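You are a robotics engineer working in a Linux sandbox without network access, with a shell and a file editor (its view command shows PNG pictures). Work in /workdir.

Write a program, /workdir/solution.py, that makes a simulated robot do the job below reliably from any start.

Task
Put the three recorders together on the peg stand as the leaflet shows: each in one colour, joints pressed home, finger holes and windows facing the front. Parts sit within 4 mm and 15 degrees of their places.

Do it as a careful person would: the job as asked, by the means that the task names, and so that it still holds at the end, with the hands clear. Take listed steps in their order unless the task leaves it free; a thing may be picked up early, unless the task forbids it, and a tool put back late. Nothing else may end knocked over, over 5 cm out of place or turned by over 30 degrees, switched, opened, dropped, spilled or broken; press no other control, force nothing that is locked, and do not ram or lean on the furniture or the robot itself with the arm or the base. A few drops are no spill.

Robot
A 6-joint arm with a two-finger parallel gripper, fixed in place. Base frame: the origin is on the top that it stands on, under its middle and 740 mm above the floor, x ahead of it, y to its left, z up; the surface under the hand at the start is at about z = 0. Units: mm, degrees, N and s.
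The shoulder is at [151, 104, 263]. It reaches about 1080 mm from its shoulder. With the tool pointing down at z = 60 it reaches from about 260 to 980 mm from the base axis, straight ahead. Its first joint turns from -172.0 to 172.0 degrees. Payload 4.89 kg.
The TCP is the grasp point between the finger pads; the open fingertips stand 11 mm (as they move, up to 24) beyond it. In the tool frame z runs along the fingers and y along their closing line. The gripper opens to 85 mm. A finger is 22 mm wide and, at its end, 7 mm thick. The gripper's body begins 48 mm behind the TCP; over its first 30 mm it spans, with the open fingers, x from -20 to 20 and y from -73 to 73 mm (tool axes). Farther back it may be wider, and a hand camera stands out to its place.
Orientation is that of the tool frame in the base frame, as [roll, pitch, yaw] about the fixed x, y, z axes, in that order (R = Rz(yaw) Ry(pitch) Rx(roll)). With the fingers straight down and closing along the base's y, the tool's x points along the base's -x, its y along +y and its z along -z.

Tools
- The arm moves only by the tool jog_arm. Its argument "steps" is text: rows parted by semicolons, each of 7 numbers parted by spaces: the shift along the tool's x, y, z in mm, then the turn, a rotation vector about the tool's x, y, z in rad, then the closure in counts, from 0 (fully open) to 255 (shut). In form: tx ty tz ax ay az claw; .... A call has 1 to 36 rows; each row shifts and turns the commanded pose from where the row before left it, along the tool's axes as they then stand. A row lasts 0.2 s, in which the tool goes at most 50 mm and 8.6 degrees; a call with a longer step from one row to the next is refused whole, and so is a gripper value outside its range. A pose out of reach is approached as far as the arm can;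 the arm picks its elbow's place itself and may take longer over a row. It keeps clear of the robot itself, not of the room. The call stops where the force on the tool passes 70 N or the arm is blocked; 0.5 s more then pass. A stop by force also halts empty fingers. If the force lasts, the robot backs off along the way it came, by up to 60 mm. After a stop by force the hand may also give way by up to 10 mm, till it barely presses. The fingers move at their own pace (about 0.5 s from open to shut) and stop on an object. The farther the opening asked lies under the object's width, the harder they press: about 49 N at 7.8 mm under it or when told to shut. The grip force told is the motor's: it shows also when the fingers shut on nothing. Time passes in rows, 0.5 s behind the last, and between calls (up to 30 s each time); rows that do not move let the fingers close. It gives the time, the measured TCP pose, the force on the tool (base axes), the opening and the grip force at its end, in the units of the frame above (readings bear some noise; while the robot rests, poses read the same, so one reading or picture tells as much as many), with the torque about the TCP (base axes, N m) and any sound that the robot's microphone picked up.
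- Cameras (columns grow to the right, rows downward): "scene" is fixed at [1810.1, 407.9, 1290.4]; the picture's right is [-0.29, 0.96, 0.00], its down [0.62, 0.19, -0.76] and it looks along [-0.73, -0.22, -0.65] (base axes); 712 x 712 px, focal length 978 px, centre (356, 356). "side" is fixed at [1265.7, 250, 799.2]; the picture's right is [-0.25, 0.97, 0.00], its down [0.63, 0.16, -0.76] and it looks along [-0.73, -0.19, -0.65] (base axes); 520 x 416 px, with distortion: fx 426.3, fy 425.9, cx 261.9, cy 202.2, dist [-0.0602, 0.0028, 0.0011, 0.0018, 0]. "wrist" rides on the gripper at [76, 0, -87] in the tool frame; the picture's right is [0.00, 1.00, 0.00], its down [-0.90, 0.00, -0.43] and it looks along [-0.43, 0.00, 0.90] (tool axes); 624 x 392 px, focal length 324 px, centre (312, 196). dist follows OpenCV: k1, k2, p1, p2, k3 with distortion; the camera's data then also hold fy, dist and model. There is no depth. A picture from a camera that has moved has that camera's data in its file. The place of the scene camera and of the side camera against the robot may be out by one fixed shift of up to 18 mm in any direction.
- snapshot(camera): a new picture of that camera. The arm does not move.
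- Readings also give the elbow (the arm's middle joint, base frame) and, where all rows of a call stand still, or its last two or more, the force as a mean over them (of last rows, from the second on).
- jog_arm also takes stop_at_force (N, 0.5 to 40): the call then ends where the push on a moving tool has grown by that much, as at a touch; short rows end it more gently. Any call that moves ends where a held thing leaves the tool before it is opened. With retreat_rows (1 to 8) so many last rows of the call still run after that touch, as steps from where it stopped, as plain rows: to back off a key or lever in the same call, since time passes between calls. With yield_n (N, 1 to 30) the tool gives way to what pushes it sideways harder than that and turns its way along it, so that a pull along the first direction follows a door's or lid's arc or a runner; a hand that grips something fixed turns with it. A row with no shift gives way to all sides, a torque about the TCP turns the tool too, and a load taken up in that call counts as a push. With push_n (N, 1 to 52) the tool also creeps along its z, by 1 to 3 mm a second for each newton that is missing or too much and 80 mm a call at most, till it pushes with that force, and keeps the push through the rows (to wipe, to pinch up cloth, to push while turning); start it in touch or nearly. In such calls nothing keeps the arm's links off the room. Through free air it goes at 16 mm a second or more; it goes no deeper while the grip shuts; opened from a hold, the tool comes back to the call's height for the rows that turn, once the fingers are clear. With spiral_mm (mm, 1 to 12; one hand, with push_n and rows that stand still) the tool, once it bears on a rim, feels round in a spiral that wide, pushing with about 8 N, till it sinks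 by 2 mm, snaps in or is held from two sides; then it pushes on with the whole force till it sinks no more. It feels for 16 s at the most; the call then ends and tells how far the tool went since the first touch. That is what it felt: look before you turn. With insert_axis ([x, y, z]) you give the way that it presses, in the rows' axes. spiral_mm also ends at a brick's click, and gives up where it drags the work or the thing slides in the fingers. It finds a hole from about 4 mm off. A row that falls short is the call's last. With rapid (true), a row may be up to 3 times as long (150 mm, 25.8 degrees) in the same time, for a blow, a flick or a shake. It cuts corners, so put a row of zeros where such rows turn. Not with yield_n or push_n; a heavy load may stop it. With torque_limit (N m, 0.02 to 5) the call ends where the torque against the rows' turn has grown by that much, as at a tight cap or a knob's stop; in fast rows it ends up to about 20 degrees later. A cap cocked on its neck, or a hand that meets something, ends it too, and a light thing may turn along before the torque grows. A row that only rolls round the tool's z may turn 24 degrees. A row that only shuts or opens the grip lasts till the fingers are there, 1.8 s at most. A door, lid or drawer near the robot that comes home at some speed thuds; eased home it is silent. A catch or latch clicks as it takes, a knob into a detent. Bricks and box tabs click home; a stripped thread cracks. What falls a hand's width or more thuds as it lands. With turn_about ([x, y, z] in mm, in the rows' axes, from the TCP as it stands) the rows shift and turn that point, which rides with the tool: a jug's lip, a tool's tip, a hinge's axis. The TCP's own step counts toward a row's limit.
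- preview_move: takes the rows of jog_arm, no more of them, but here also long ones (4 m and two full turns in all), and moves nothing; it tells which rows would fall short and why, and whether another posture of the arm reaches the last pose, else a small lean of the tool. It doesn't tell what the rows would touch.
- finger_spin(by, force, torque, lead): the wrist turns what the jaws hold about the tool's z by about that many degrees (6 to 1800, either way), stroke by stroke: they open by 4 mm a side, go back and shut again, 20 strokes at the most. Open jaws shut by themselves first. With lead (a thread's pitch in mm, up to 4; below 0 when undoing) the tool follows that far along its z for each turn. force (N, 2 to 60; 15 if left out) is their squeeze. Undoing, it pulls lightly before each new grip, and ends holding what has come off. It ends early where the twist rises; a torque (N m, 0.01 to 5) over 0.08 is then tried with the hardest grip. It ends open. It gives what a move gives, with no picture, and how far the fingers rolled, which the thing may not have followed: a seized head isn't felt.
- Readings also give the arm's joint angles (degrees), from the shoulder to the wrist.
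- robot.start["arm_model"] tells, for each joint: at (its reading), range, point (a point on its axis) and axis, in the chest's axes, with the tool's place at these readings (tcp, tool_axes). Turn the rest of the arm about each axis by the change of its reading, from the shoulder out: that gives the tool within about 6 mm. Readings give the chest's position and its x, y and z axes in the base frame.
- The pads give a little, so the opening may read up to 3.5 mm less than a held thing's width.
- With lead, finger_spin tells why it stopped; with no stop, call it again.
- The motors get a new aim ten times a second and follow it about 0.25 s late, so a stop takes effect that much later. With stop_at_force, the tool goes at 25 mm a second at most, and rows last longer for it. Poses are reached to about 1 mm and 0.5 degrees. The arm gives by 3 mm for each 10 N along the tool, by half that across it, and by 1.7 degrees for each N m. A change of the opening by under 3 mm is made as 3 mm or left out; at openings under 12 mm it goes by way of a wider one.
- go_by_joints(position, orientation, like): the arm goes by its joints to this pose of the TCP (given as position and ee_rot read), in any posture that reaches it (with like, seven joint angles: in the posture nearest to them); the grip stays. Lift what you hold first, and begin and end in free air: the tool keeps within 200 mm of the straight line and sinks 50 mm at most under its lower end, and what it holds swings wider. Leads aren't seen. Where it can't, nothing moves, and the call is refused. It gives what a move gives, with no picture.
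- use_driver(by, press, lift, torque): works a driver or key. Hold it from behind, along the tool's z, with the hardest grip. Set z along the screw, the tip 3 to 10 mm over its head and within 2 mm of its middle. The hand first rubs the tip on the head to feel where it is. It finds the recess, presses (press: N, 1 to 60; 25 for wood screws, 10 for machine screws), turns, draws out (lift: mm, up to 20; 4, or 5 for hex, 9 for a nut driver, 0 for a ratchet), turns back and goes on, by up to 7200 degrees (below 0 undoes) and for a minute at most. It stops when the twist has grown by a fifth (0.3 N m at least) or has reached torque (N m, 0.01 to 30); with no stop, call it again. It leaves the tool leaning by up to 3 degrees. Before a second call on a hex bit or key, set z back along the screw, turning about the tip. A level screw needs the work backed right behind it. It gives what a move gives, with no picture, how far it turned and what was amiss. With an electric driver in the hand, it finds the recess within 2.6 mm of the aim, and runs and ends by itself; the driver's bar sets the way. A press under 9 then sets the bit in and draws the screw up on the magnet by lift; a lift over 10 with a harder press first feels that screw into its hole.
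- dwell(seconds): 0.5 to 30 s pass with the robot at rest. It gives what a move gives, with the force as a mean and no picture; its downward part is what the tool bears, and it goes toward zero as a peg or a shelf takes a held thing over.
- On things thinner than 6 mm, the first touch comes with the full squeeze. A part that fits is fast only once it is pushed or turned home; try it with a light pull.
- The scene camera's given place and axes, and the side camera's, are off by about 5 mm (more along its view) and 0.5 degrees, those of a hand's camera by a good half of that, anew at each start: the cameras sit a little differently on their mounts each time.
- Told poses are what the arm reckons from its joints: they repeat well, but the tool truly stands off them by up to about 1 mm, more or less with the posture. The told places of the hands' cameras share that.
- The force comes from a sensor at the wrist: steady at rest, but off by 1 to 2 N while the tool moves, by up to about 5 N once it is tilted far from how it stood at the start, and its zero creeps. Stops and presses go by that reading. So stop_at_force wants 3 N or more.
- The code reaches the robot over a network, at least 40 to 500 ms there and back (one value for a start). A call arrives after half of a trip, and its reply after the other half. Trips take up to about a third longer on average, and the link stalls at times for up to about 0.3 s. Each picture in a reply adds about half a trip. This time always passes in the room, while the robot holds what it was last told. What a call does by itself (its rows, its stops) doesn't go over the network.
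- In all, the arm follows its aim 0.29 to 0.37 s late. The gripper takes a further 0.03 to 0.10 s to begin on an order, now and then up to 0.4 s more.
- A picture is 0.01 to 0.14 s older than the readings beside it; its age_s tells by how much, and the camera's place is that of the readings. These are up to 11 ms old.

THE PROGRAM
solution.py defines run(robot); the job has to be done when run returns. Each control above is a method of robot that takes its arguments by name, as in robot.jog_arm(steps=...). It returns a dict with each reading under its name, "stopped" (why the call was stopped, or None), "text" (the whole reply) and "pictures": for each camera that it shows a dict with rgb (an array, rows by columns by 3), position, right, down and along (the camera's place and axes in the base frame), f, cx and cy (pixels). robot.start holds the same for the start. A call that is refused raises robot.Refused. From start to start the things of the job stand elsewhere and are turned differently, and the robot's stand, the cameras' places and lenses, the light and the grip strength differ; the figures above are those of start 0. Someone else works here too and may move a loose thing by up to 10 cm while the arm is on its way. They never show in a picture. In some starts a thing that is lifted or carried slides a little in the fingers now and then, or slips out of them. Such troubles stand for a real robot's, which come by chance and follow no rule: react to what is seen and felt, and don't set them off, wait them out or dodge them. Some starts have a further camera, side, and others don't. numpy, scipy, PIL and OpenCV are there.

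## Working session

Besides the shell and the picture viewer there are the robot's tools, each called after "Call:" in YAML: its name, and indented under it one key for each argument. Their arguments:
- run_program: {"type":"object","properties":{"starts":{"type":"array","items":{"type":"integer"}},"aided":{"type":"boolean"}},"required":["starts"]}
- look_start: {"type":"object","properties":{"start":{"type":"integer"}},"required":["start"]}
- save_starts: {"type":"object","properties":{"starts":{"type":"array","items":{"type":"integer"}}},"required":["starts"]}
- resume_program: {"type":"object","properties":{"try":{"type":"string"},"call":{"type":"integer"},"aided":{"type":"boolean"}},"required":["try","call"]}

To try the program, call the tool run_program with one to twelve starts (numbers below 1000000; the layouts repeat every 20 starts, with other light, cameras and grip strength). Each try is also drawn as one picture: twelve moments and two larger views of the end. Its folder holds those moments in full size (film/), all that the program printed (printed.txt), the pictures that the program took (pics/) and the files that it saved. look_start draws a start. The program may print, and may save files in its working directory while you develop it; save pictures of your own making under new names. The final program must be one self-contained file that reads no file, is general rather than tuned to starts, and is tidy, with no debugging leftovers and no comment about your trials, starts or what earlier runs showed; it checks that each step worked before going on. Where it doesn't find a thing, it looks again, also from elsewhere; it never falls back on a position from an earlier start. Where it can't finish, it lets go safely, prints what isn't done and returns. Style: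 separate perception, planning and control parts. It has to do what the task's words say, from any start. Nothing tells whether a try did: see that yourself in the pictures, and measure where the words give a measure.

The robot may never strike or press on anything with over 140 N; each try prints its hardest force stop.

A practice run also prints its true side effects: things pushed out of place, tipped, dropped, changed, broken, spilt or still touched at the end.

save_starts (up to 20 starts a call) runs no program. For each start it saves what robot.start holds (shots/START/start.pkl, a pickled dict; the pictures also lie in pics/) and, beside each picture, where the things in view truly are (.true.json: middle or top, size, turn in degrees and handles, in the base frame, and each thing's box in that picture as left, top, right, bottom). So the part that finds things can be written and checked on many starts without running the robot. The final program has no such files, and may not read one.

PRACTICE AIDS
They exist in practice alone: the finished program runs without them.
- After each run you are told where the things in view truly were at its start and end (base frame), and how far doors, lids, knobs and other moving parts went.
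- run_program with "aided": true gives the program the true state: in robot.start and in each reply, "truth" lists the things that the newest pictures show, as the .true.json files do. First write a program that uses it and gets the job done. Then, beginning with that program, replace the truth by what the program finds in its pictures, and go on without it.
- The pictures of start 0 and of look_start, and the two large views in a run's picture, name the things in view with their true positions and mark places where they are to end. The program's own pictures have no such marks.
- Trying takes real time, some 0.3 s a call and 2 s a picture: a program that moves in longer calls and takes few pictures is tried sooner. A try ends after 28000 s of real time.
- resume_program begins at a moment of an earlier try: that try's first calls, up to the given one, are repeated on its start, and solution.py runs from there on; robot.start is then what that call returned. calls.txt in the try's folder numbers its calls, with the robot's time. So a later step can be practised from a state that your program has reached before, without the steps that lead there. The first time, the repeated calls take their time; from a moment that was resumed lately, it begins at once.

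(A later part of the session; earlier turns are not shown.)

Call:
run_program:
  starts: [214,217,304,318,702,401,403,405,408,411,413,516]
  aided: true

```text
start 214: the program ran to its end; ended at 1100 s after 537 calls; force stops 0; side effects: none; picture: runs/027_start214/film.png
truly, at the start (base frame, mm): recorder peg stand middle [547.0, 107.0, 49.0], turned 170.0 degrees; recorder foot joint middle [672.0, 280.0, 43.0], turned -77.0 degrees; recorder foot joint middle [364.0, -97.0, 43.0], turned 80.0 degrees; recorder foot joint middle [430.0, -73.0, 43.0], turned -15.0 degrees; recorder middle joint middle [323.0, -190.0, 96.0], turned 50.0 degrees; recorder head joint middle [455.0, -142.0, 76.0], turned 70.0 degrees; recorder middle joint middle [811.0, 309.0, 96.0], turned 81.0 degrees; recorder head joint middle [699.0, 226.0, 76.0], turned 61.0 degrees; recorder middle joint middle [389.0, -166.0, 96.0], turned -35.0 degrees; recorder head joint middle [726.0, 320.0, 27.0], turned 154.0 degrees; leaflet middle [375.0, 371.0, 133.0], turned 52.0 degrees
truly, at the end (base frame, mm): recorder peg stand middle [547.0, 107.0, 49.0], turned 170.0 degrees; recorder foot joint middle [639.0, 83.0, 54.0], turned 170.0 degrees; recorder foot joint middle [545.0, 100.0, 54.0], turned 166.0 degrees; recorder foot joint middle [452.0, 116.0, 54.0], turned 170.0 degrees; recorder middle joint middle [639.0, 83.0, 154.0], turned 169.0 degrees; recorder head joint middle [639.0, 83.0, 284.0], turned 170.0 degrees; recorder middle joint middle [545.0, 100.0, 154.0], turned 169.0 degrees; recorder head joint middle [545.0, 100.0, 284.0], turned 168.0 degrees; recorder middle joint middle [452.0, 116.0, 154.0], turned 170.0 degrees; recorder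 head joint middle [452.0, 114.0, 284.0], turned 170.0 degrees; leaflet middle [375.0, 371.0, 133.0], turned 52.0 degrees

start 217: the program ran to its end; ended at 965 s after 460 calls; force stops 0; side effects: none; picture: runs/027_start217/film.png
truly, at the start (base frame, mm): recorder peg stand middle [533.0, 170.0, 49.0], turned 32.0 degrees; recorder foot joint middle [791.0, 106.0, 43.0], turned -10.0 degrees; recorder foot joint middle [361.0, -141.0, 43.0], turned -143.0 degrees; recorder foot joint middle [389.0, -79.0, 43.0], turned 47.0 degrees; recorder middle joint middle [442.0, -228.0, 96.0], turned 112.0 degrees; recorder head joint middle [462.0, -90.0, 76.0], turned 132.0 degrees; recorder middle joint middle [932.0, 179.0, 96.0], turned 100.0 degrees; recorder head joint middle [852.0, 64.0, 76.0], turned 80.0 degrees; recorder middle joint middle [452.0, -159.0, 96.0], turned 27.0 degrees; recorder head joint middle [831.0, 163.0, 76.0], turned 15.0 degrees; drying board middle [415.0, -154.0, 21.0], turned 82.0 degrees
truly, at the end (base frame, mm): recorder peg stand middle [533.0, 170.0, 49.0], turned 32.0 degrees; recorder foot joint middle [447.0, 127.0, 54.0], turned 32.0 degrees; recorder foot joint middle [529.0, 177.0, 54.0], turned 27.0 degrees; recorder foot joint middle [609.0, 227.0, 54.0], turned 35.0 degrees; recorder middle joint middle [447.0, 127.0, 154.0], turned 30.0 degrees; recorder head joint middle [447.0, 127.0, 284.0], turned 29.0 degrees; recorder middle joint middle [529.0, 177.0, 154.0], turned 30.0 degrees; recorder head joint middle [529.0, 177.0, 284.0], turned 28.0 degrees; recorder middle joint middle [609.0, 227.0, 154.0], turned 30.0 degrees; recorder head joint middle [609.0, 227.0, 284.0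], turned 29.0 degrees

start 304: the program ran to its end; ended at 1431 s after 592 calls; force stops 0; side effects: none; picture: runs/027_start304/film.png
truly, at the start (base frame, mm): recorder peg stand middle [537.0, -413.0, 49.0], turned 8.0 degrees; recorder foot joint middle [393.0, -283.0, 43.0], turned 32.0 degrees; recorder foot joint middle [392.0, -696.0, 43.0], turned 149.0 degrees; recorder foot joint middle [393.0, -626.0, 43.0], turned 54.0 degrees; recorder middle joint middle [464.0, -768.0, 96.0], turned 119.0 degrees; recorder head joint middle [467.0, -628.0, 76.0], turned 139.0 degrees; recorder middle joint middle [449.0, -135.0, 96.0], turned 142.0 degrees; recorder head joint middle [465.0, -257.0, 26.0], turned 15.0 degrees; recorder middle joint middle [466.0, -698.0, 96.0], turned 34.0 degrees; recorder head joint middle [385.0, -213.0, 76.0], turned 57.0 degrees; patch chart middle [-36.0, -490.0, 170.0], turned -90.0 degrees; leaflet middle [200.0, -498.0, 133.0], turned 90.0 degrees; patch bay middle [-195.0, -490.0, 50.0], turned -90.0 degrees; red patch plug middle [-125.0, -768.0, 7.0], turned 83.0 degrees; red patch plug middle [-165.0, -768.0, 7.0], turned 156.0 degrees
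truly, at the end (base frame, mm): recorder peg stand middle [536.0, -413.0, 49.0], turned 8.0 degrees; recorder foot joint middle [441.0, -418.0, 54.0], turned 6.0 degrees; recorder foot joint middle [535.0, -405.0, 54.0], turned -3.0 degrees; recorder foot joint middle [630.0, -392.0, 54.0], turned 16.0 degrees; recorder middle joint middle [441.0, -418.0, 154.0], turned 9.0 degrees; recorder head joint middle [441.0, -418.0, 284.0], turned 9.0 degrees; recorder middle joint middle [535.0, -405.0, 154.0], turned -2.0 degrees; recorder head joint middle [535.0, -405.0, 284.0], turned 17.0 degrees; recorder middle joint middle [630.0, -392.0, 154.0], turned 17.0 degrees; recorder head joint middle [630.0, -392.0, 284.0], turned 0.0 degrees
red middle joint: no route leads there
red middle joint: no route leads there

start 318: the program ran to its end; ended at 1114 s after 502 calls; force stops 0; side effects: none; picture: runs/027_start318/film.png
truly, at the start (base frame, mm): recorder peg stand middle [440.0, 227.0, 49.0], turned 52.0 degrees; recorder foot joint middle [675.0, 362.0, 43.0], turned -32.0 degrees; recorder foot joint middle [472.0, -30.0, 43.0], turned 116.0 degrees; recorder foot joint middle [512.0, 28.0, 43.0], turned 21.0 degrees; recorder middle joint middle [495.0, -129.0, 96.0], turned 86.0 degrees; recorder head joint middle [573.0, -13.0, 76.0], turned 106.0 degrees; recorder middle joint middle [833.0, 376.0, 96.0], turned 78.0 degrees; recorder head joint middle [715.0, 300.0, 76.0], turned 58.0 degrees; recorder middle joint middle [534.0, -71.0, 96.0], turned 1.0 degrees; recorder head joint middle [734.0, 400.0, 76.0], turned -7.0 degrees; drying board middle [503.0, -51.0, 21.0], turned 56.0 degrees
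truly, at the end (base frame, mm): recorder peg stand middle [439.0, 227.0, 49.0], turned 52.0 degrees; recorder foot joint middle [374.0, 157.0, 54.0], turned 66.0 degrees; recorder foot joint middle [432.0, 232.0, 54.0], turned 52.0 degrees; recorder foot joint middle [491.0, 307.0, 54.0], turned 70.0 degrees; recorder middle joint middle [374.0, 157.0, 154.0], turned 48.0 degrees; recorder head joint middle [374.0, 157.0, 284.0], turned 52.0 degrees; recorder middle joint middle [432.0, 232.0, 154.0], turned 45.0 degrees; recorder head joint middle [432.0, 232.0, 284.0], turned 63.0 degrees; recorder middle joint middle [491.0, 307.0, 154.0], turned 66.0 degrees; recorder head joint middle [491.0, 307.0, 284.0], turned 40.0 degrees

start 702: the program ran to its end; ended at 1057 s after 451 calls; force stops 0; side effects: none; picture: runs/027_start702/film.png
truly, at the start (base frame, mm): recorder peg stand middle [353.0, -353.0, 49.0], turned -85.0 degrees; recorder foot joint middle [521.0, -153.0, 43.0], turned -7.0 degrees; recorder foot joint middle [337.0, -710.0, 43.0], turned 150.0 degrees; recorder foot joint middle [337.0, -640.0, 43.0], turned 55.0 degrees; recorder middle joint middle [410.0, -780.0, 96.0], turned 120.0 degrees; recorder head joint middle [411.0, -640.0, 76.0], turned 140.0 degrees; recorder middle joint middle [658.0, -73.0, 96.0], turned 103.0 degrees; recorder head joint middle [552.0, -168.0, 26.0], turned 167.0 degrees; recorder middle joint middle [411.0, -710.0, 96.0], turned 35.0 degrees; recorder head joint middle [456.0, 9.0, 16.0], turned 128.0 degrees; leaflet middle [136.0, -365.0, 133.0], turned 89.0 degrees; patch chart middle [-86.0, -440.0, 170.0], turned -90.0 degrees
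truly, at the end (base frame, mm): recorder peg stand middle [353.0, -353.0, 49.0], turned -85.0 degrees; recorder foot joint middle [352.0, -258.0, 54.0], turned -86.0 degrees; recorder foot joint middle [361.0, -352.0, 54.0], turned -88.0 degrees; recorder foot joint middle [369.0, -447.0, 54.0], turned -86.0 degrees; recorder middle joint middle [352.0, -257.0, 154.0], turned -88.0 degrees; recorder head joint middle [352.0, -257.0, 284.0], turned -87.0 degrees; recorder middle joint middle [361.0, -352.0, 154.0], turned -87.0 degrees; recorder head joint middle [360.0, -353.0, 284.0], turned -88.0 degrees; recorder middle joint middle [369.0, -447.0, 154.0], turned -88.0 degrees; recorder head joint middle [369.0, -447.0, 284.0], turned -87.0 degrees; leaflet middle [136.0, -365.0, 133.0], turned 89.0 degrees

start 401: the program ran to its end; ended at 1879 s after 768 calls; force stops 0; side effects: wr blue middle on the floor; picture: runs/027_start401/film.png
truly, at the start (base frame, mm): recorder peg stand middle [412.0, -408.0, 49.0], turned 47.0 degrees; recorder foot joint middle [477.0, -187.0, 43.0], turned 41.0 degrees; recorder foot joint middle [344.0, -737.0, 43.0], turned 148.0 degrees; recorder foot joint middle [347.0, -667.0, 43.0], turned 53.0 degrees; recorder middle joint middle [416.0, -809.0, 96.0], turned 118.0 degrees; recorder head joint middle [420.0, -669.0, 76.0], turned 138.0 degrees; recorder middle joint middle [510.0, -32.0, 96.0], turned 151.0 degrees; recorder head joint middle [549.0, -147.0, 26.0], turned -109.0 degrees; recorder middle joint middle [418.0, -739.0, 96.0], turned 33.0 degrees; recorder head joint middle [458.0, -119.0, 76.0], turned 66.0 degrees; drying board middle [493.0, -109.0, 21.0], turned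 106.0 degrees; leaflet middle [144.0, -375.0, 133.0], turned 89.0 degrees; pin cap middle [485.0, 40.0, 7.0], turned 90.0 degrees
truly, at the end (base frame, mm): recorder peg stand middle [499.0, -400.0, 49.0], turned 53.0 degrees; recorder foot joint middle [436.0, -471.0, 54.0], turned 51.0 degrees; recorder foot joint middle [493.0, -395.0, 54.0], turned 54.0 degrees; recorder foot joint middle [551.0, -319.0, 54.0], turned 53.0 degrees; recorder middle joint middle [436.0, -471.0, 154.0], turned 55.0 degrees; recorder head joint middle [436.0, -471.0, 284.0], turned 54.0 degrees; recorder middle joint middle [493.0, -395.0, 154.0], turned 53.0 degrees; recorder head joint middle [493.0, -395.0, 284.0], turned 53.0 degrees; recorder middle joint middle [877.0, -536.0, -729.0], turned -66.0 degrees; recorder head joint middle [458.0, -119.0, 76.0], turned 66.0 degrees
ivory foot joint: INJECTED drop
blue middle joint: INJECTED drop
blue middle joint: it is nowhere to be seen
ivory head joint: INJECTED drop
blue middle joint: it is nowhere to be seen
Not done: the blue middle joint is not on the stand.
Not done: the blue head joint is not on the stand.

start 403: the program ran to its end; ended at 1673 s after 734 calls; force stops 0; side effects: none; picture: runs/027_start403/film.png
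truly, at the start (base frame, mm): recorder peg stand middle [563.0, 130.0, 49.0], turned 153.0 degrees; recorder foot joint middle [619.0, 310.0, 43.0], turned -147.0 degrees; recorder foot joint middle [336.0, -95.0, 43.0], turned 119.0 degrees; recorder foot joint middle [372.0, -35.0, 43.0], turned 24.0 degrees; recorder middle joint middle [364.0, -193.0, 96.0], turned 89.0 degrees; recorder head joint middle [435.0, -73.0, 76.0], turned 109.0 degrees; recorder middle joint middle [762.0, 370.0, 96.0], turned 88.0 degrees; recorder head joint middle [649.0, 225.0, 15.0], turned -120.0 degrees; recorder middle joint middle [400.0, -133.0, 96.0], turned 4.0 degrees; recorder head joint middle [661.0, 376.0, 76.0], turned 3.0 degrees; leaflet middle [395.0, 401.0, 133.0], turned 52.0 degrees; patch chart middle [123.0, 457.0, 170.0], turned -135.0 degrees; drying board middle [686.0, 349.0, 21.0], turned 43.0 degrees
truly, at the end (base frame, mm): recorder peg stand middle [564.0, 130.0, 49.0], turned 153.0 degrees; recorder foot joint middle [645.0, 80.0, 54.0], turned 151.0 degrees; recorder foot joint middle [560.0, 123.0, 54.0], turned 147.0 degrees; recorder foot joint middle [475.0, 166.0, 54.0], turned 153.0 degrees; recorder middle joint middle [645.0, 80.0, 154.0], turned 153.0 degrees; recorder head joint middle [645.0, 80.0, 284.0], turned 152.0 degrees; recorder middle joint middle [560.0, 123.0, 154.0], turned 152.0 degrees; recorder head joint middle [560.0, 123.0, 284.0], turned 153.0 degrees; recorder middle joint middle [475.0, 166.0, 154.0], turned 157.0 degrees; recorder head joint middle [475.0, 166.0, 284.0], turned 152.0 degrees; leaflet middle [395.0, 401.0, 133.0], turned 52.0 degrees
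red foot joint: INJECTED drop
red foot joint: it lies where the hand cannot take it
red foot joint: it lies where the hand cannot take it
red foot joint: it lies where the hand cannot take it
red foot joint: it lies where the hand cannot take it
red foot joint: it lies where the hand cannot take it
red foot joint: it lies where the hand cannot take it
ivory middle joint: INJECTED drop
blue head joint: INJECTED drop
blue head joint: the arm was stopped (stopped in row 19: the held thing left the tool; the commanded pose is now the measured one)

start 405: the program ran to its end; ended at 1340 s after 591 calls; force stops 0; side effects: none; picture: runs/027_start405/film.png
truly, at the start (base frame, mm): recorder peg stand middle [513.0, 174.0, 49.0], turned 45.0 degrees; recorder foot joint middle [773.0, 124.0, 43.0], turned 3.0 degrees; recorder foot joint middle [443.0, -164.0, 43.0], turned -47.0 degrees; recorder foot joint middle [509.0, -117.0, 43.0], turned -13.0 degrees; recorder middle joint middle [408.0, -239.0, 96.0], turned 52.0 degrees; recorder head joint middle [537.0, -185.0, 76.0], turned 72.0 degrees; recorder middle joint middle [893.0, 227.0, 96.0], turned 113.0 degrees; recorder head joint middle [842.0, 117.0, 28.0], turned 105.0 degrees; recorder middle joint middle [472.0, -212.0, 96.0], turned -33.0 degrees; recorder head joint middle [799.0, 189.0, 76.0], turned 28.0 degrees; leaflet middle [367.0, 295.0, 133.0], turned 40.0 degrees; drying board middle [458.0, -178.0, 21.0], turned 22.0 degrees
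truly, at the end (base frame, mm): recorder peg stand middle [513.0, 174.0, 49.0], turned 45.0 degrees; recorder foot joint middle [440.0, 113.0, 54.0], turned 48.0 degrees; recorder foot joint middle [507.0, 180.0, 54.0], turned 46.0 degrees; recorder foot joint middle [574.0, 248.0, 54.0], turned 47.0 degrees; recorder middle joint middle [440.0, 113.0, 154.0], turned 46.0 degrees; recorder head joint middle [440.0, 113.0, 284.0], turned 46.0 degrees; recorder middle joint middle [507.0, 180.0, 154.0], turned 47.0 degrees; recorder head joint middle [507.0, 180.0, 284.0], turned 45.0 degrees; recorder middle joint middle [574.0, 248.0, 154.0], turned 48.0 degrees; recorder head joint middle [574.0, 248.0, 284.0], turned 45.0 degrees
ivory foot joint: INJECTED drop
blue middle joint: INJECTED drop
red head joint: INJECTED drop

start 408: the program ran to its end; ended at 3541 s after 1363 calls; force stops 0; side effects: wr red head on the floor; picture: runs/027_start408/film.png
truly, at the start (base frame, mm): recorder peg stand middle [445.0, 68.0, 49.0], turned 128.0 degrees; recorder foot joint middle [513.0, 323.0, 43.0], turned -23.0 degrees; recorder foot joint middle [370.0, -161.0, 43.0], turned 79.0 degrees; recorder foot joint middle [436.0, -138.0, 43.0], turned -16.0 degrees; recorder middle joint middle [327.0, -253.0, 96.0], turned 49.0 degrees; recorder head joint middle [463.0, -184.0, 26.0], turned -112.0 degrees; recorder middle joint middle [666.0, 362.0, 96.0], turned 87.0 degrees; recorder head joint middle [562.0, 268.0, 76.0], turned 67.0 degrees; recorder middle joint middle [394.0, -231.0, 96.0], turned -36.0 degrees; recorder head joint middle [565.0, 370.0, 76.0], turned 2.0 degrees; drying board middle [590.0, 342.0, 21.0], turned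 42.0 degrees; leaflet middle [311.0, 348.0, 133.0], turned 42.0 degrees; pin cap middle [721.0, 396.0, 7.0], turned 45.0 degrees; pin cap middle [697.0, 421.0, 7.0], turned 45.0 degrees; pin cap middle [746.0, 371.0, 7.0], turned 45.0 degrees; pin cap middle [672.0, 445.0, 7.0], turned 45.0 degrees
truly, at the end (base frame, mm): recorder peg stand middle [490.0, 14.0, 49.0], turned 128.0 degrees; recorder foot joint middle [543.0, -66.0, 54.0], turned 126.0 degrees; recorder foot joint middle [484.0, 9.0, 54.0], turned 128.0 degrees; recorder foot joint middle [426.0, 84.0, 54.0], turned 129.0 degrees; recorder middle joint middle [543.0, -66.0, 154.0], turned 129.0 degrees; recorder head joint middle [647.0, -464.0, -724.0], turned -135.0 degrees; recorder middle joint middle [484.0, 9.0, 154.0], turned 126.0 degrees; recorder head joint middle [484.0, 9.0, 284.0], turned 127.0 degrees; recorder middle joint middle [426.0, 84.0, 154.0], turned 130.0 degrees; recorder head joint middle [426.0, 84.0, 284.0], turned 129.0 degrees
red foot joint: INJECTED drop
ivory foot joint: it is nowhere to be seen
blue foot joint: it is nowhere to be seen
red middle joint: INJECTED drop
red head joint: the hand met something on its way down
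red head joint: the hand met something on its way down
red head joint: the hand met something on its way down
red head joint: the arm was stopped (stopped in row 7: the held thing left the tool; the commanded pose is now the measured one)
red head joint: INJECTED drop
red head joint: it is nowhere to be seen
red head joint: it is nowhere to be seen
Not done: the red head joint is not on the stand.

start 411: the program ran to its end; ended at 1213 s after 557 calls; force stops 0; side effects: none; picture: runs/027_start411/film.png
truly, at the start (base frame, mm): recorder peg stand middle [563.0, -51.0, 49.0], turned 176.0 degrees; recorder foot joint middle [439.0, 172.0, 43.0], turned 58.0 degrees; recorder foot joint middle [785.0, -218.0, 43.0], turned 162.0 degrees; recorder foot joint middle [770.0, -149.0, 43.0], turned 67.0 degrees; recorder middle joint middle [872.0, -270.0, 96.0], turned 132.0 degrees; recorder head joint middle [842.0, -133.0, 76.0], turned 152.0 degrees; recorder middle joint middle [424.0, 330.0, 96.0], turned 168.0 degrees; recorder head joint middle [500.0, 230.0, 26.0], turned -99.0 degrees; recorder middle joint middle [857.0, -202.0, 96.0], turned 47.0 degrees; recorder head joint middle [401.0, 231.0, 76.0], turned 83.0 degrees; patch chart middle [250.0, -443.0, 170.0], turned -45.0 degrees; leaflet middle [326.0, -193.0, 133.0], turned 130.0 degrees; red patch plug middle [384.0, -702.0, 7.0], turned 128.0 degrees; red patch plug middle [356.0, -730.0, 7.0], turned -160.0 degrees; patch bay middle [138.0, -555.0, 50.0], turned -45.0 degrees; blue patch plug middle [327.0, -759.0, 7.0], turned 57.0 degrees
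truly, at the end (base frame, mm): recorder peg stand middle [563.0, -51.0, 49.0], turned 176.0 degrees; recorder foot joint middle [657.0, -66.0, 54.0], turned 176.0 degrees; recorder foot joint middle [563.0, -59.0, 54.0], turned 173.0 degrees; recorder foot joint middle [468.0, -52.0, 54.0], turned 168.0 degrees; recorder middle joint middle [657.0, -66.0, 154.0], turned 178.0 degrees; recorder head joint middle [657.0, -66.0, 284.0], turned 179.0 degrees; recorder middle joint middle [563.0, -59.0, 154.0], turned 178.0 degrees; recorder head joint middle [563.0, -59.0, 284.0], turned 176.0 degrees; recorder middle joint middle [468.0, -52.0, 154.0], turned -175.0 degrees; recorder head joint middle [468.0, -52.0, 284.0], turned 176.0 degrees
red foot joint: INJECTED drop
red head joint: INJECTED drop
red head joint: the arm was stopped (stopped in row 1: the held thing left the tool; the commanded pose is now the measured one)

start 413: the program ran to its end; ended at 1957 s after 827 calls; force stops 0; side effects: none; picture: runs/027_start413/film.png
truly, at the start (base frame, mm): recorder peg stand middle [673.0, 72.0, 49.0], turned 146.0 degrees; recorder foot joint middle [768.0, 195.0, 43.0], turned -25.0 degrees; recorder foot joint middle [371.0, -44.0, 43.0], turned 93.0 degrees; recorder foot joint middle [429.0, -5.0, 43.0], turned -2.0 degrees; recorder middle joint middle [353.0, -144.0, 96.0], turned 63.0 degrees; recorder head joint middle [470.0, -67.0, 76.0], turned 83.0 degrees; recorder middle joint middle [923.0, 228.0, 96.0], turned 85.0 degrees; recorder head joint middle [816.0, 138.0, 76.0], turned 65.0 degrees; recorder middle joint middle [411.0, -106.0, 96.0], turned -22.0 degrees; recorder head joint middle [822.0,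 240.0, 76.0], turned 0.0 degrees; leaflet middle [358.0, 211.0, 133.0], turned 44.0 degrees; patch chart middle [194.0, 386.0, 170.0], turned -135.0 degrees
truly, at the end (base frame, mm): recorder peg stand middle [673.0, 72.0, 49.0], turned 146.0 degrees; recorder foot joint middle [748.0, 12.0, 54.0], turned 145.0 degrees; recorder foot joint middle [669.0, 65.0, 54.0], turned 147.0 degrees; recorder foot joint middle [590.0, 118.0, 54.0], turned 150.0 degrees; recorder middle joint middle [748.0, 12.0, 154.0], turned 145.0 degrees; recorder head joint middle [747.0, 12.0, 284.0], turned 147.0 degrees; recorder middle joint middle [669.0, 65.0, 154.0], turned 146.0 degrees; recorder head joint middle [719.0, 187.0, 15.0], turned -138.0 degrees; recorder middle joint middle [590.0, 118.0, 154.0], turned 146.0 degrees; recorder head joint middle [590.0, 118.0, 284.0], turned 147.0 degrees
red foot joint: INJECTED drop
red middle joint: INJECTED drop
red middle joint: it is no longer where it was
ivory head joint: the arm was stopped (stopped in row 6: the held thing left the tool; the commanded pose is now the measured one)
ivory head joint: it lies where the hand cannot take it
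ivory head joint: it lies where the hand cannot take it
ivory head joint: it lies where the hand cannot take it
ivory head joint: it lies where the hand cannot take it
ivory head joint: it lies where the hand cannot take it
ivory head joint: it lies where the hand cannot take it
blue head joint: INJECTED drop
ivory head joint: it lies where the hand cannot take it
ivory head joint: it lies where the hand cannot take it
ivory head joint: it lies where the hand cannot take it
ivory head joint: it lies where the hand cannot take it
ivory head joint: it lies where the hand cannot take it
ivory head joint: it lies where the hand cannot take it
ivory head joint: it lies where the hand cannot take it
Not done: the ivory head joint is not on the stand.

start 516: the program ran to its end; ended at 51 s after 7 calls; force stops 0; side effects: none; picture: runs/027_start516/film.png
truly, at the start (base frame, mm): recorder peg stand middle [358.0, -353.0, 49.0], turned 80.0 degrees; recorder foot joint middle [563.0, -225.0, 43.0], turned 22.0 degrees; recorder foot joint middle [352.0, -690.0, 43.0], turned 69.0 degrees; recorder foot joint middle [405.0, -622.0, 43.0], turned 28.0 degrees; recorder middle joint middle [407.0, -780.0, 96.0], turned 93.0 degrees; recorder head joint middle [471.0, -655.0, 76.0], turned 113.0 degrees; recorder middle joint middle [643.0, -89.0, 96.0], turned 132.0 degrees; recorder head joint middle [637.0, -228.0, 76.0], turned 112.0 degrees; recorder middle joint middle [439.0, -718.0, 96.0], turned 8.0 degrees; recorder head joint middle [566.0, -155.0, 76.0], turned 47.0 degrees; patch chart middle [-86.0, -440.0, 170.0], turned -90.0 degrees; leaflet middle [151.0, -460.0, 133.0], turned 87.0 degrees; patch bay middle [-245.0, -440.0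, 50.0], turned -90.0 degrees; red patch plug middle [-175.0, -718.0, 7.0], turned 83.0 degrees; red patch plug middle [-215.0, -718.0, 7.0], turned 155.0 degrees
truly, at the end (base frame, mm): recorder peg stand middle [358.0, -353.0, 49.0], turned 80.0 degrees; recorder foot joint middle [563.0, -225.0, 43.0], turned 22.0 degrees; recorder foot joint middle [352.0, -690.0, 43.0], turned 69.0 degrees; recorder foot joint middle [405.0, -622.0, 43.0], turned 28.0 degrees; recorder middle joint middle [407.0, -780.0, 96.0], turned 93.0 degrees; recorder head joint middle [471.0, -655.0, 76.0], turned 113.0 degrees; recorder middle joint middle [643.0, -89.0, 96.0], turned 132.0 degrees; recorder head joint middle [637.0, -228.0, 76.0], turned 112.0 degrees; recorder middle joint middle [439.0, -718.0, 96.0], turned 8.0 degrees; recorder head joint middle [566.0, -155.0, 76.0], turned 47.0 degrees; patch chart middle [-86.0, -440.0, 170.0], turned -90.0 degrees; leaflet middle [151.0, -460.0, 133.0], turned 87.0 degrees; patch bay middle [-245.0, -440.0, 50.0], turned -90.0 degrees; red patch plug middle [-175.0, -718.0, 7.0], turned 83.0 degrees; red patch plug middle [-215.0, -718.0, 7.0], turned 155.0 degrees
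the peg stand is nowhere to be seen
the peg stand is nowhere to be seen
the peg stand is nowhere to be seen
the peg stand is nowhere to be seen
the peg stand is nowhere to be seen
the peg stand is nowhere to be seen
the peg stand is nowhere to be seen
Not done: the red foot joint is not on the stand.
Not done: the ivory foot joint is not on the stand.
Not done: the blue foot joint is not on the stand.
Not done: the red middle joint is not on the stand.
Not done: the ivory middle joint is not on the stand.
Not done: the blue middle joint is not on the stand.
Not done: the red head joint is not on the stand.
Not done: the ivory head joint is not on the stand.
Not done: the blue head joint is not on the stand.
```

```bash
cd /workdir; ls dev dev/src; wc -l dev/src/*; ls runs | tail -30
```

```text
dev:
a.py
acc.pkl
b_cards.py
b_find.py
b_front.py
b_held.py
b_held2.py
b_leaf.py
b_mnt.py
b_plan.py
b_scene.py
b_sh.py
b_slip.py
b_sway.py
b_tq.py
b_turn.py
b_twist.py
base.py
build.sh
c1.py
c2.py
c3.py
c4.py
c5.py
c6.py
c7.py
c8.py
c9.py
cal0.py
calls.py
e.py
g.py
h.py
l.sh
m.py
mont.py
o.png
res.pkl
sc0.png
sc1.png
sc2.png
sc3.png
sc4.png
sc_0.pkl
sc_1.pkl
sc_10.pkl
sc_11.pkl
sc_12.pkl
sc_14.pkl
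sc_2.pkl
sc_3.pkl
sc_4.pkl
sc_5.pkl
sc_7.pkl
sc_8.pkl
sc_9.pkl
src
src_026
src_before_cards
sub.py
survey_collect.py
t.py
u.py
v_sight.py
x_c2.py
x_cards.py
x_fault.py
x_log.py
x_ov.py
x_prev.py
x_sh.py
x_sweep.py
x_tmp.py
z.png

dev/src:
10_geometry.py
20_models.py
30_view.py
32_stand.py
34_fit.py
36_detect.py
38_scene.py
40_kinematics.py
44_planner.py
50_control.py
60_job.py
   114 dev/src/10_geometry.py
   199 dev/src/20_models.py
   101 dev/src/30_view.py
   129 dev/src/32_stand.py
   187 dev/src/34_fit.py
   196 dev/src/36_detect.py
   258 dev/src/38_scene.py
   110 dev/src/40_kinematics.py
   309 dev/src/44_planner.py
   131 dev/src/50_control.py
   490 dev/src/60_job.py
  2224 total
024_start28
024_start29
024_start31
024_start33
024_start36
024_start39
026_start112
026_start115
026_start21
026_start214
026_start217
026_start304
026_start318
026_start400
026_start406
026_start410
026_start517
026_start518
027_start214
027_start217
027_start304
027_start318
027_start401
027_start403
027_start405
027_start408
027_start411
027_start413
027_start516
027_start702
```

```bash
cd /workdir/dev/src; cat 10_geometry.py 20_models.py 30_view.py
```

```text
"""Assemble three recorders on their peg stand: feet first, then middles, then heads.

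Parts of this file: geometry and models, perception, planning, control, and the job itself.
Lengths are in mm, angles in degrees, forces in N. A pose is a 4 x 4 matrix in the base frame.
"""
import contextlib
import functools
import itertools
import math
from dataclasses import dataclass

import cv2
import numpy as np
from scipy import ndimage
from scipy.optimize import least_squares
from scipy.spatial.distance import cdist
from scipy.spatial.transform import Rotation

# ======================================================================================
# Geometry
# ======================================================================================

UP = np.array([0.0, 0.0, 1.0])


def unit(v):
    v = np.asarray(v, float)
    return v / np.maximum(np.linalg.norm(v, axis=-1, keepdims=True), 1e-9)


def wrap(angle):
    return (angle + 180.0) % 360.0 - 180.0


def heading(v):
    return math.degrees(math.atan2(v[1], v[0]))


def level(azimuth):
    """The level unit vector with this heading."""
    return np.array([math.cos(math.radians(azimuth)), math.sin(math.radians(azimuth)), 0.0])


def angle_between(a, b):
    return math.degrees(math.acos(float(np.clip(unit(a) @ unit(b), -1.0, 1.0))))


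def rotation(vector):
    """Rotation matrix of a rotation vector in degrees."""
    return cv2.Rodrigues(np.radians(np.asarray(vector, float)))[0]


def turn_between(a, b):
    """Rotation vector in degrees, in the axes of pose a, that leads to pose b."""
    return Rotation.from_matrix(a[:3, :3].T @ b[:3, :3]).as_rotvec(degrees=True)


def make_pose(position=(0.0, 0.0, 0.0), axes=None):
    pose = np.eye(4)
    pose[:3, 3] = position
    if axes is not None:
        pose[:3, :3] = axes
    return pose


def axes_from(z, x_hint):
    z = unit(z)
    x = unit(x_hint - (x_hint @ z) * z)
    return np.column_stack([x, np.cross(z, x), z])


def invert(pose):
    return make_pose(-pose[:3, :3].T @ pose[:3, 3], pose[:3, :3].T)


def apply(pose, points):
    return np.asarray(points, float) @ pose[:3, :3].T + pose[:3, 3]


def shifted(pose, offset):
    return make_pose(pose[:3, 3] + offset, pose[:3, :3])


def spun(pose, angle):
    """The pose turned about its own z."""
    return pose @ make_pose(axes=rotation(angle * UP))


def blend(a, b, share):
    return make_pose(a[:3, 3] + share * (b[:3, 3] - a[:3, 3]),
                     a[:3, :3] @ rotation(share * turn_between(a, b)))


def separation(a, b):
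    """Distance and angle between two poses."""
    return np.linalg.norm(a[:3, 3] - b[:3, 3]), np.linalg.norm(turn_between(a, b))


def line(a, b, step, turn=7.5):
    """Poses from a (left out) to b, at most step and turn apart."""
    distance, angle = separation(a, b)
    count = max(1, math.ceil(distance / step), math.ceil(angle / turn))
    return [blend(a, b, (i + 1) / count) for i in range(count)]


def box_corners(low, high):
    return np.array(list(itertools.product(*zip(low, high))), float)


def hand_down(azimuth, lean=0.0):
    """Tool axes with the camera's side at this azimuth; lean tips the fingers away from it."""
    return axes_from(-UP, level(azimuth)) @ rotation([0.0, -lean, 0.0])


# ======================================================================================
# Models of the things and of the hand
# ======================================================================================

COLOURS = ("red", "ivory", "blue")

# The stand's frame lies on the table under its middle, with x toward the front.
STAND_SIZE = np.array([110.0, 290.0, 23.0])
PEG_PITCH, PEG_X, PEG_TOP, PEG_RADIUS = 95.0, -8.0, 98.0, 3.5
MOUTH_PLAY, PEG_PLAY = 1.0, 2.0  # how far off a joint finds its mouth, and a middle passes the peg
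DOT_X, DOT_RADIUS = 24.0, 8.4
BOARD_SIZE = np.array([190.0, 125.0, 12.0])
BOARD_PINS = [(x, y) for x in (-70.0, 0.0, 70.0) for y in (-37.5, 37.5)]
PIN_TOP, PIN_RADIUS = 42.0, 3.0
# The leaflet and cards like it lean back. A card's frame lies in the middle of its lower edge.
CARD_WIDTH, CARD_RISE = 420.0, np.array([-152.0, 0.0, 265.0])
CARD_LIFTS = (0.0, 76.0)  # that edge rests on the table or is raised on a foot
WIDE, AJAR = 85.0, 46.0  # openings of the gripper: for looking, and for reaching round a joint
CAMERA = np.array([76.0, 0.0, -87.0])  # the wrist camera's place in the tool's frame
PINCH_DEPTH = 42.0  # how far the hand goes in to pinch a card, from where it is clear of it
PALM = 48.0      # how far the gripper's body lies behind the TCP
CEILING = 360.0  # nothing on the table is taller


@dataclass(eq=False)
class Shape:
    """A recorder joint: z runs up its bore from the lower end, x points to its front."""

    name: str
    sections: np.ndarray  # rows: z, half depth (x), half width (y), offset to the front
    marks: list           # dark holes and windows: z, angle, half height, half width, is round
    bore: float           # radius of the opening in the top
    home: float           # height of the lower end over the table, once pressed home
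    travel: float         # how far it overlaps what it is pushed onto
    grip: float           # height of the TCP on the joint, when it is held from above
    firm: float           # the push under which it is home even if no snap is heard

    def __post_init__(self):
        self.sections = np.array([s if len(s) == 4 else (s[0], s[1], s[1], 0.0)
                                  for s in self.sections], float)
        self.length = self.sections[-1, 0]
        self.radius = self.sections[:, 2].max()
        around = np.linspace(0.0, 2 * np.pi, 28, endpoint=False)
        z, depth, width, offset = (column[:, None] for column in self.sections.T)
        self.rings = np.stack([offset + depth * np.cos(around), width * np.sin(around),
                               z + 0.0 * around], -1)

    def radius_at(self, z):
        return np.interp(z, self.sections[:, 0], self.sections[:, 2])

    def spine(self, spacing, inset=0.0):
        z = np.linspace(inset, self.length - inset, math.ceil(self.length / spacing) + 1)
        return np.outer(z, UP)

    def balls(self, pose):
        """Rows of x, y, z and radius that together fill the joint at this pose."""
        spine = self.spine(7.0, inset=6.0)
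        return np.column_stack([apply(pose, spine), self.radius_at(spine[:, 2])])


FOOT = Shape("foot",
             [(0, 15.1), (3, 15.1), (8, 13.3), (15, 11.0), (35, 11.2), (41, 13.9), (57, 14.0),
              (62, 13.0)],
             [(27.0, 14.5, 3.1, 3.1, True), (27.0, -18.5, 2.2, 2.2, True)],
             bore=8.8, home=23.0, travel=75.0, grip=54.0, firm=20.0)
MIDDLE = Shape("middle",
               [(0, 7.8), (14.9, 8.2), (15, 10.8), (150, 12.0), (150.1, 9.8), (168, 9.5)],
               [(z, 0.0, 3.0, 3.0, True) for z in (49.5, 68.6, 88.5, 108.5, 127.6)]
               + [(31.0, 15.0, 2.1, 2.1, True), (31.0, -15.0, 1.7, 1.7, True),
                  (139.5, 180.0, 2.7, 2.7, True)],
               bore=5.8, home=70.0, travel=15.0, grip=122.0, firm=55.0)
HEAD = Shape("head",
             [(0, 14.2), (4, 15.6), (19, 15.6), (27, 13.1), (84, 12.5), (90, 15.3), (96, 15.2),
              (99, 13.4, 13.6, 0.2), (110, 7.8, 11.7, 4.5), (120, 4.6, 9.7, 6.0),
              (128, 2.7, 8.0, 6.5)],
             [(78.4, 0.0, 3.6, 5.0, False)],
             bore=0.0, home=220.0, travel=18.0, grip=82.0, firm=55.0)
SHAPES = (FOOT, MIDDLE, HEAD)


@dataclass(eq=False)
class Part:
    shape: Shape
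    colour: str
    pose: np.ndarray = None       # None while it is not known where the joint is
    last_seen: np.ndarray = None
    evidence: np.ndarray = 0.0    # for the heading of its front, summed over pictures
    front_known: bool = False
    mounted: bool = False         # it has been put on its seat
    felt_home: bool = False       # the hand felt it go all the way in

    def __str__(self):
        return f"{self.colour} {self.shape.name} joint"

    @property
    def middle(self):
        return apply(self.pose, 0.5 * self.shape.length * UP)

    @property
    def upright(self):
        return self.pose[2, 2] > 0.9

    def lose(self):
        if self.pose is not None:
            self.last_seen = self.middle
        self.pose, self.evidence = None, 0.0
        self.front_known = self.mounted = self.felt_home = False


@dataclass(eq=False)
class Card:
    pose: np.ndarray
    home: np.ndarray = None  # where it belongs, while it has been moved out of the arm's way

    def __str__(self):
        return "card beside the robot"

    @property
    def astray(self):
        return self.home is not None and separation(self.pose, self.home)[0] > 10.0


@dataclass
class Hold:
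    """A joint between the fingers, with its pose in the tool's frame."""

    part: Part
    offset: np.ndarray
    origin: np.ndarray = None  # the joint's pose when it was taken
    fits_seat: bool = False    # the hold was chosen for taking the joint to the stand
    misses: int = 0            # how many setbacks there have been with this hold

    @property
    def rise(self):
        """How far the tool has to go up for the fingers to be clear of the joint."""
        if not self.part.upright:
            return 45.0
        return self.part.shape.length - invert(self.offset)[2, 3] + 35.0

    def tool_for(self, pose):
        """The pose of the tool that has the joint at this pose."""
        return pose @ invert(self.offset)


def centred(offset):
    """A joint's pose in the tool's frame once the pads have drawn it into their middle."""
    flat = np.array([1.0, 0.0, 1.0])
    return make_pose(flat * offset[:3, 3], axes_from(flat * offset[:3, 2], offset[:3, 0]))


def slab(size):
    """The lower and the upper rim of a flat box that lies on the table."""
    rim = np.array([(1, 1), (1, -1), (-1, -1), (-1, 1)]) * size[:2] / 2
    return np.array([[(x, y, z) for x, y in rim] for z in (0.0, size[2])])


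def card_points(rows, columns, width=CARD_WIDTH):
    """A grid of points on a card, from its lower edge to its upper one."""
    across = np.linspace(-0.5, 0.5, columns)[:, None] * [0.0, width, 0.0]
    return np.linspace(0.0, 1.0, rows)[:, None, None] * CARD_RISE + across


def card_rim(pose):
    """Small balls along the sides and the upper edge of a card."""
    points = card_points(31, 29)
    rim = apply(pose, np.vstack([points[:, 0], points[-1], points[:, -1]]))
    return np.pad(rim, ((0, 0), (0, 1)), constant_values=1.5)


def finger_tip(gap):
    """How far the fingertips stand beyond the TCP at this opening."""
    return math.sqrt(57.15 ** 2 - (gap / 2 - 5.4) ** 2) - 32.7


@functools.lru_cache(maxsize=32)
def hand_boxes(gap):
    """Boxes (low and high corner, tool axes) round the hand; the first four are the fingers."""
    g, tip = gap / 2, finger_tip(gap)
    paired = [(11.0, g, g + 7.5, tip - 6, tip),
              (12.5, g, g + 12.5, tip - 42, tip - 6),
              (15.0, g - 2, g + 24, tip - 50, tip - 37),
              (15.0, g - 2, min(g + 37, 74), tip - 62, tip - 42),
              (20.0, 0.0, min(g + 48, 74), -66.0, -PALM),
              (20.0, 0.0, 72.0, -108.0, -62.0)]
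    boxes = []
    for half, inner, outer, back, front in paired:
        boxes.append([(-half, inner, back), (half, outer, front)])
        boxes.append([(-half, -outer, back), (half, -inner, front)])
    boxes += [[(-38, -16, -215), (38, 16, -95)], [(-16, -38, -215), (16, 38, -95)],
              [(-29, -29, -215), (29, 29, -95)], [(-50, -19, -124), (-25, 19, -82)],
              [(30, -12, -132), (75, 12, -102)], [(66, -22, -118), (99, 22, -85)]]
    return np.array(boxes, float)


@functools.lru_cache(maxsize=32)
def hand_corners(gap):
    return np.vstack([box_corners(low, high) for low, high in hand_boxes(gap)])


# ======================================================================================
# Perception
# ======================================================================================


def ramp(value, zero, one):
    return np.clip((value - zero) / (one - zero), 0.0, 1.0)


def sample(image, pixels, outside=0.0):
    """Bilinear samples of an image at an array of (column, row) places."""
    flat = np.asarray(pixels, np.float32).reshape(-1, 2)
    padded = np.zeros((-(-max(len(flat), 1) // 256) * 256, 2), np.float32)
    padded[:len(flat)] = flat
    values = cv2.remap(image, padded.reshape(-1, 256, 2), None, cv2.INTER_LINEAR,
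                       borderMode=cv2.BORDER_CONSTANT, borderValue=(outside,) * 4)
    values = values.reshape((-1,) + image.shape[2:])[:len(flat)]
    return values.reshape(np.shape(pixels)[:-1] + image.shape[2:])


def fill_hull(mask, pixels, value=1):
    hull = cv2.convexHull(np.round(np.clip(pixels, -4000, 4000) * 8).astype(np.int32))
    cv2.fillConvexPoly(mask, hull, value, shift=3)


def chroma(rgb):
    """Log ratios red to green and green to blue, and the brightness."""
    logs = np.log(np.asarray(rgb, np.float32) + 4.0)
    return logs[..., 0] - logs[..., 1], logs[..., 1] - logs[..., 2], np.max(rgb, -1)


def colour_maps(rgb):
    """For each colour, how well each pixel suits it (0 to 1). Ivory also lets pale wood pass."""
    a, b, light = chroma(cv2.GaussianBlur(rgb.astype(np.float32), (0, 0), 0.7))
    return {
        "red": ramp(a - 0.6 * np.abs(b), 0.37, 0.58) * ramp(light, 15, 35),
        "blue": ramp(-a - b, 0.18, 0.45) * ramp(-a, 0.02, 0.16) * ramp(-b, -0.05, 0.08)
        * ramp(light, 15, 35),
        "ivory": ramp(np.abs(a - 0.5 * b), 0.17, 0.1) * ramp(b, -0.12, -0.04) * ramp(b, 0.7, 0.55)
        * ramp(light, 40, 65),
        "brown": ramp(a - 0.6 * b, 0.02, 0.08) * ramp(a - 0.6 * b, 0.75, 0.55) * ramp(b, 0.0, 0.08)
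        * ramp(light, 160, 125),
        "paper": ramp(b - np.percentile(b, 80), -0.1, -0.17) * ramp(np.abs(a - 0.08), 0.3, 0.2)
        * ramp(light, 55, 80),
    }


class Mount:
    """How the wrist camera sits off its told place: a shift and a turn, in its own axes."""

    def __init__(self):
        self.error = np.zeros(6)
        self.correction = np.eye(4)

    def set_error(self, error):
        self.error = np.array(error)
        self.correction = make_pose(error[:3], rotation(error[3:]))


class View:
    """One picture of the wrist camera, with the pose and opening of the hand that took it."""

    def __init__(self, picture, mount, tool, gap):
        self.rgb = picture["rgb"]
        self.mount, self.tool, self.gap = mount, tool, gap
        self.told = make_pose(picture["position"], np.column_stack(
            [picture["right"], picture["down"], picture["along"]]))
        self.focal = float(picture["f"])
        self.centre = np.array([picture["cx"], picture["cy"]]) - 0.5
        self.open = np.zeros(self.rgb.shape[:2], np.uint8)
        self.open[2:-2, 2:-2] = 1
        for low, high in hand_boxes(gap)[:8]:
            grow = np.array([3.0, 2.5, 3.0])
            fill_hull(self.open, self.project(apply(tool, box_corners(low - grow, high + grow))), 0)
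        self.tint = colour_maps(self.rgb)
        self.dots = 0  # how many of the stand's dots it shows

    @property
    def pose(self):
        return self.told @ self.mount.correction

    @property
    def position(self):
        return self.pose[:3, 3]

    def project(self, points):
        pose = self.pose
        local = (np.asarray(points) - pose[:3, 3]) @ pose[:3, :3]
        return self.centre + self.focal * local[..., :2] / np.maximum(local[..., 2:], 5.0)

    def on_level(self, pixels, height):
        """Where the rays through these pixels meet a level plane."""
        pose = self.pose
        rays = ((np.asarray(pixels) - self.centre) / self.focal) @ pose[:3, :2].T + pose[:3, 2]
        return pose[:3, 3] + rays * (height - pose[2, 3]) / np.minimum(rays[..., 2:], -0.05)

    def shows(self, points):
        """Which of the points are in the picture and not behind the fingers."""
        return sample(self.open, self.project(points)) > 0
```

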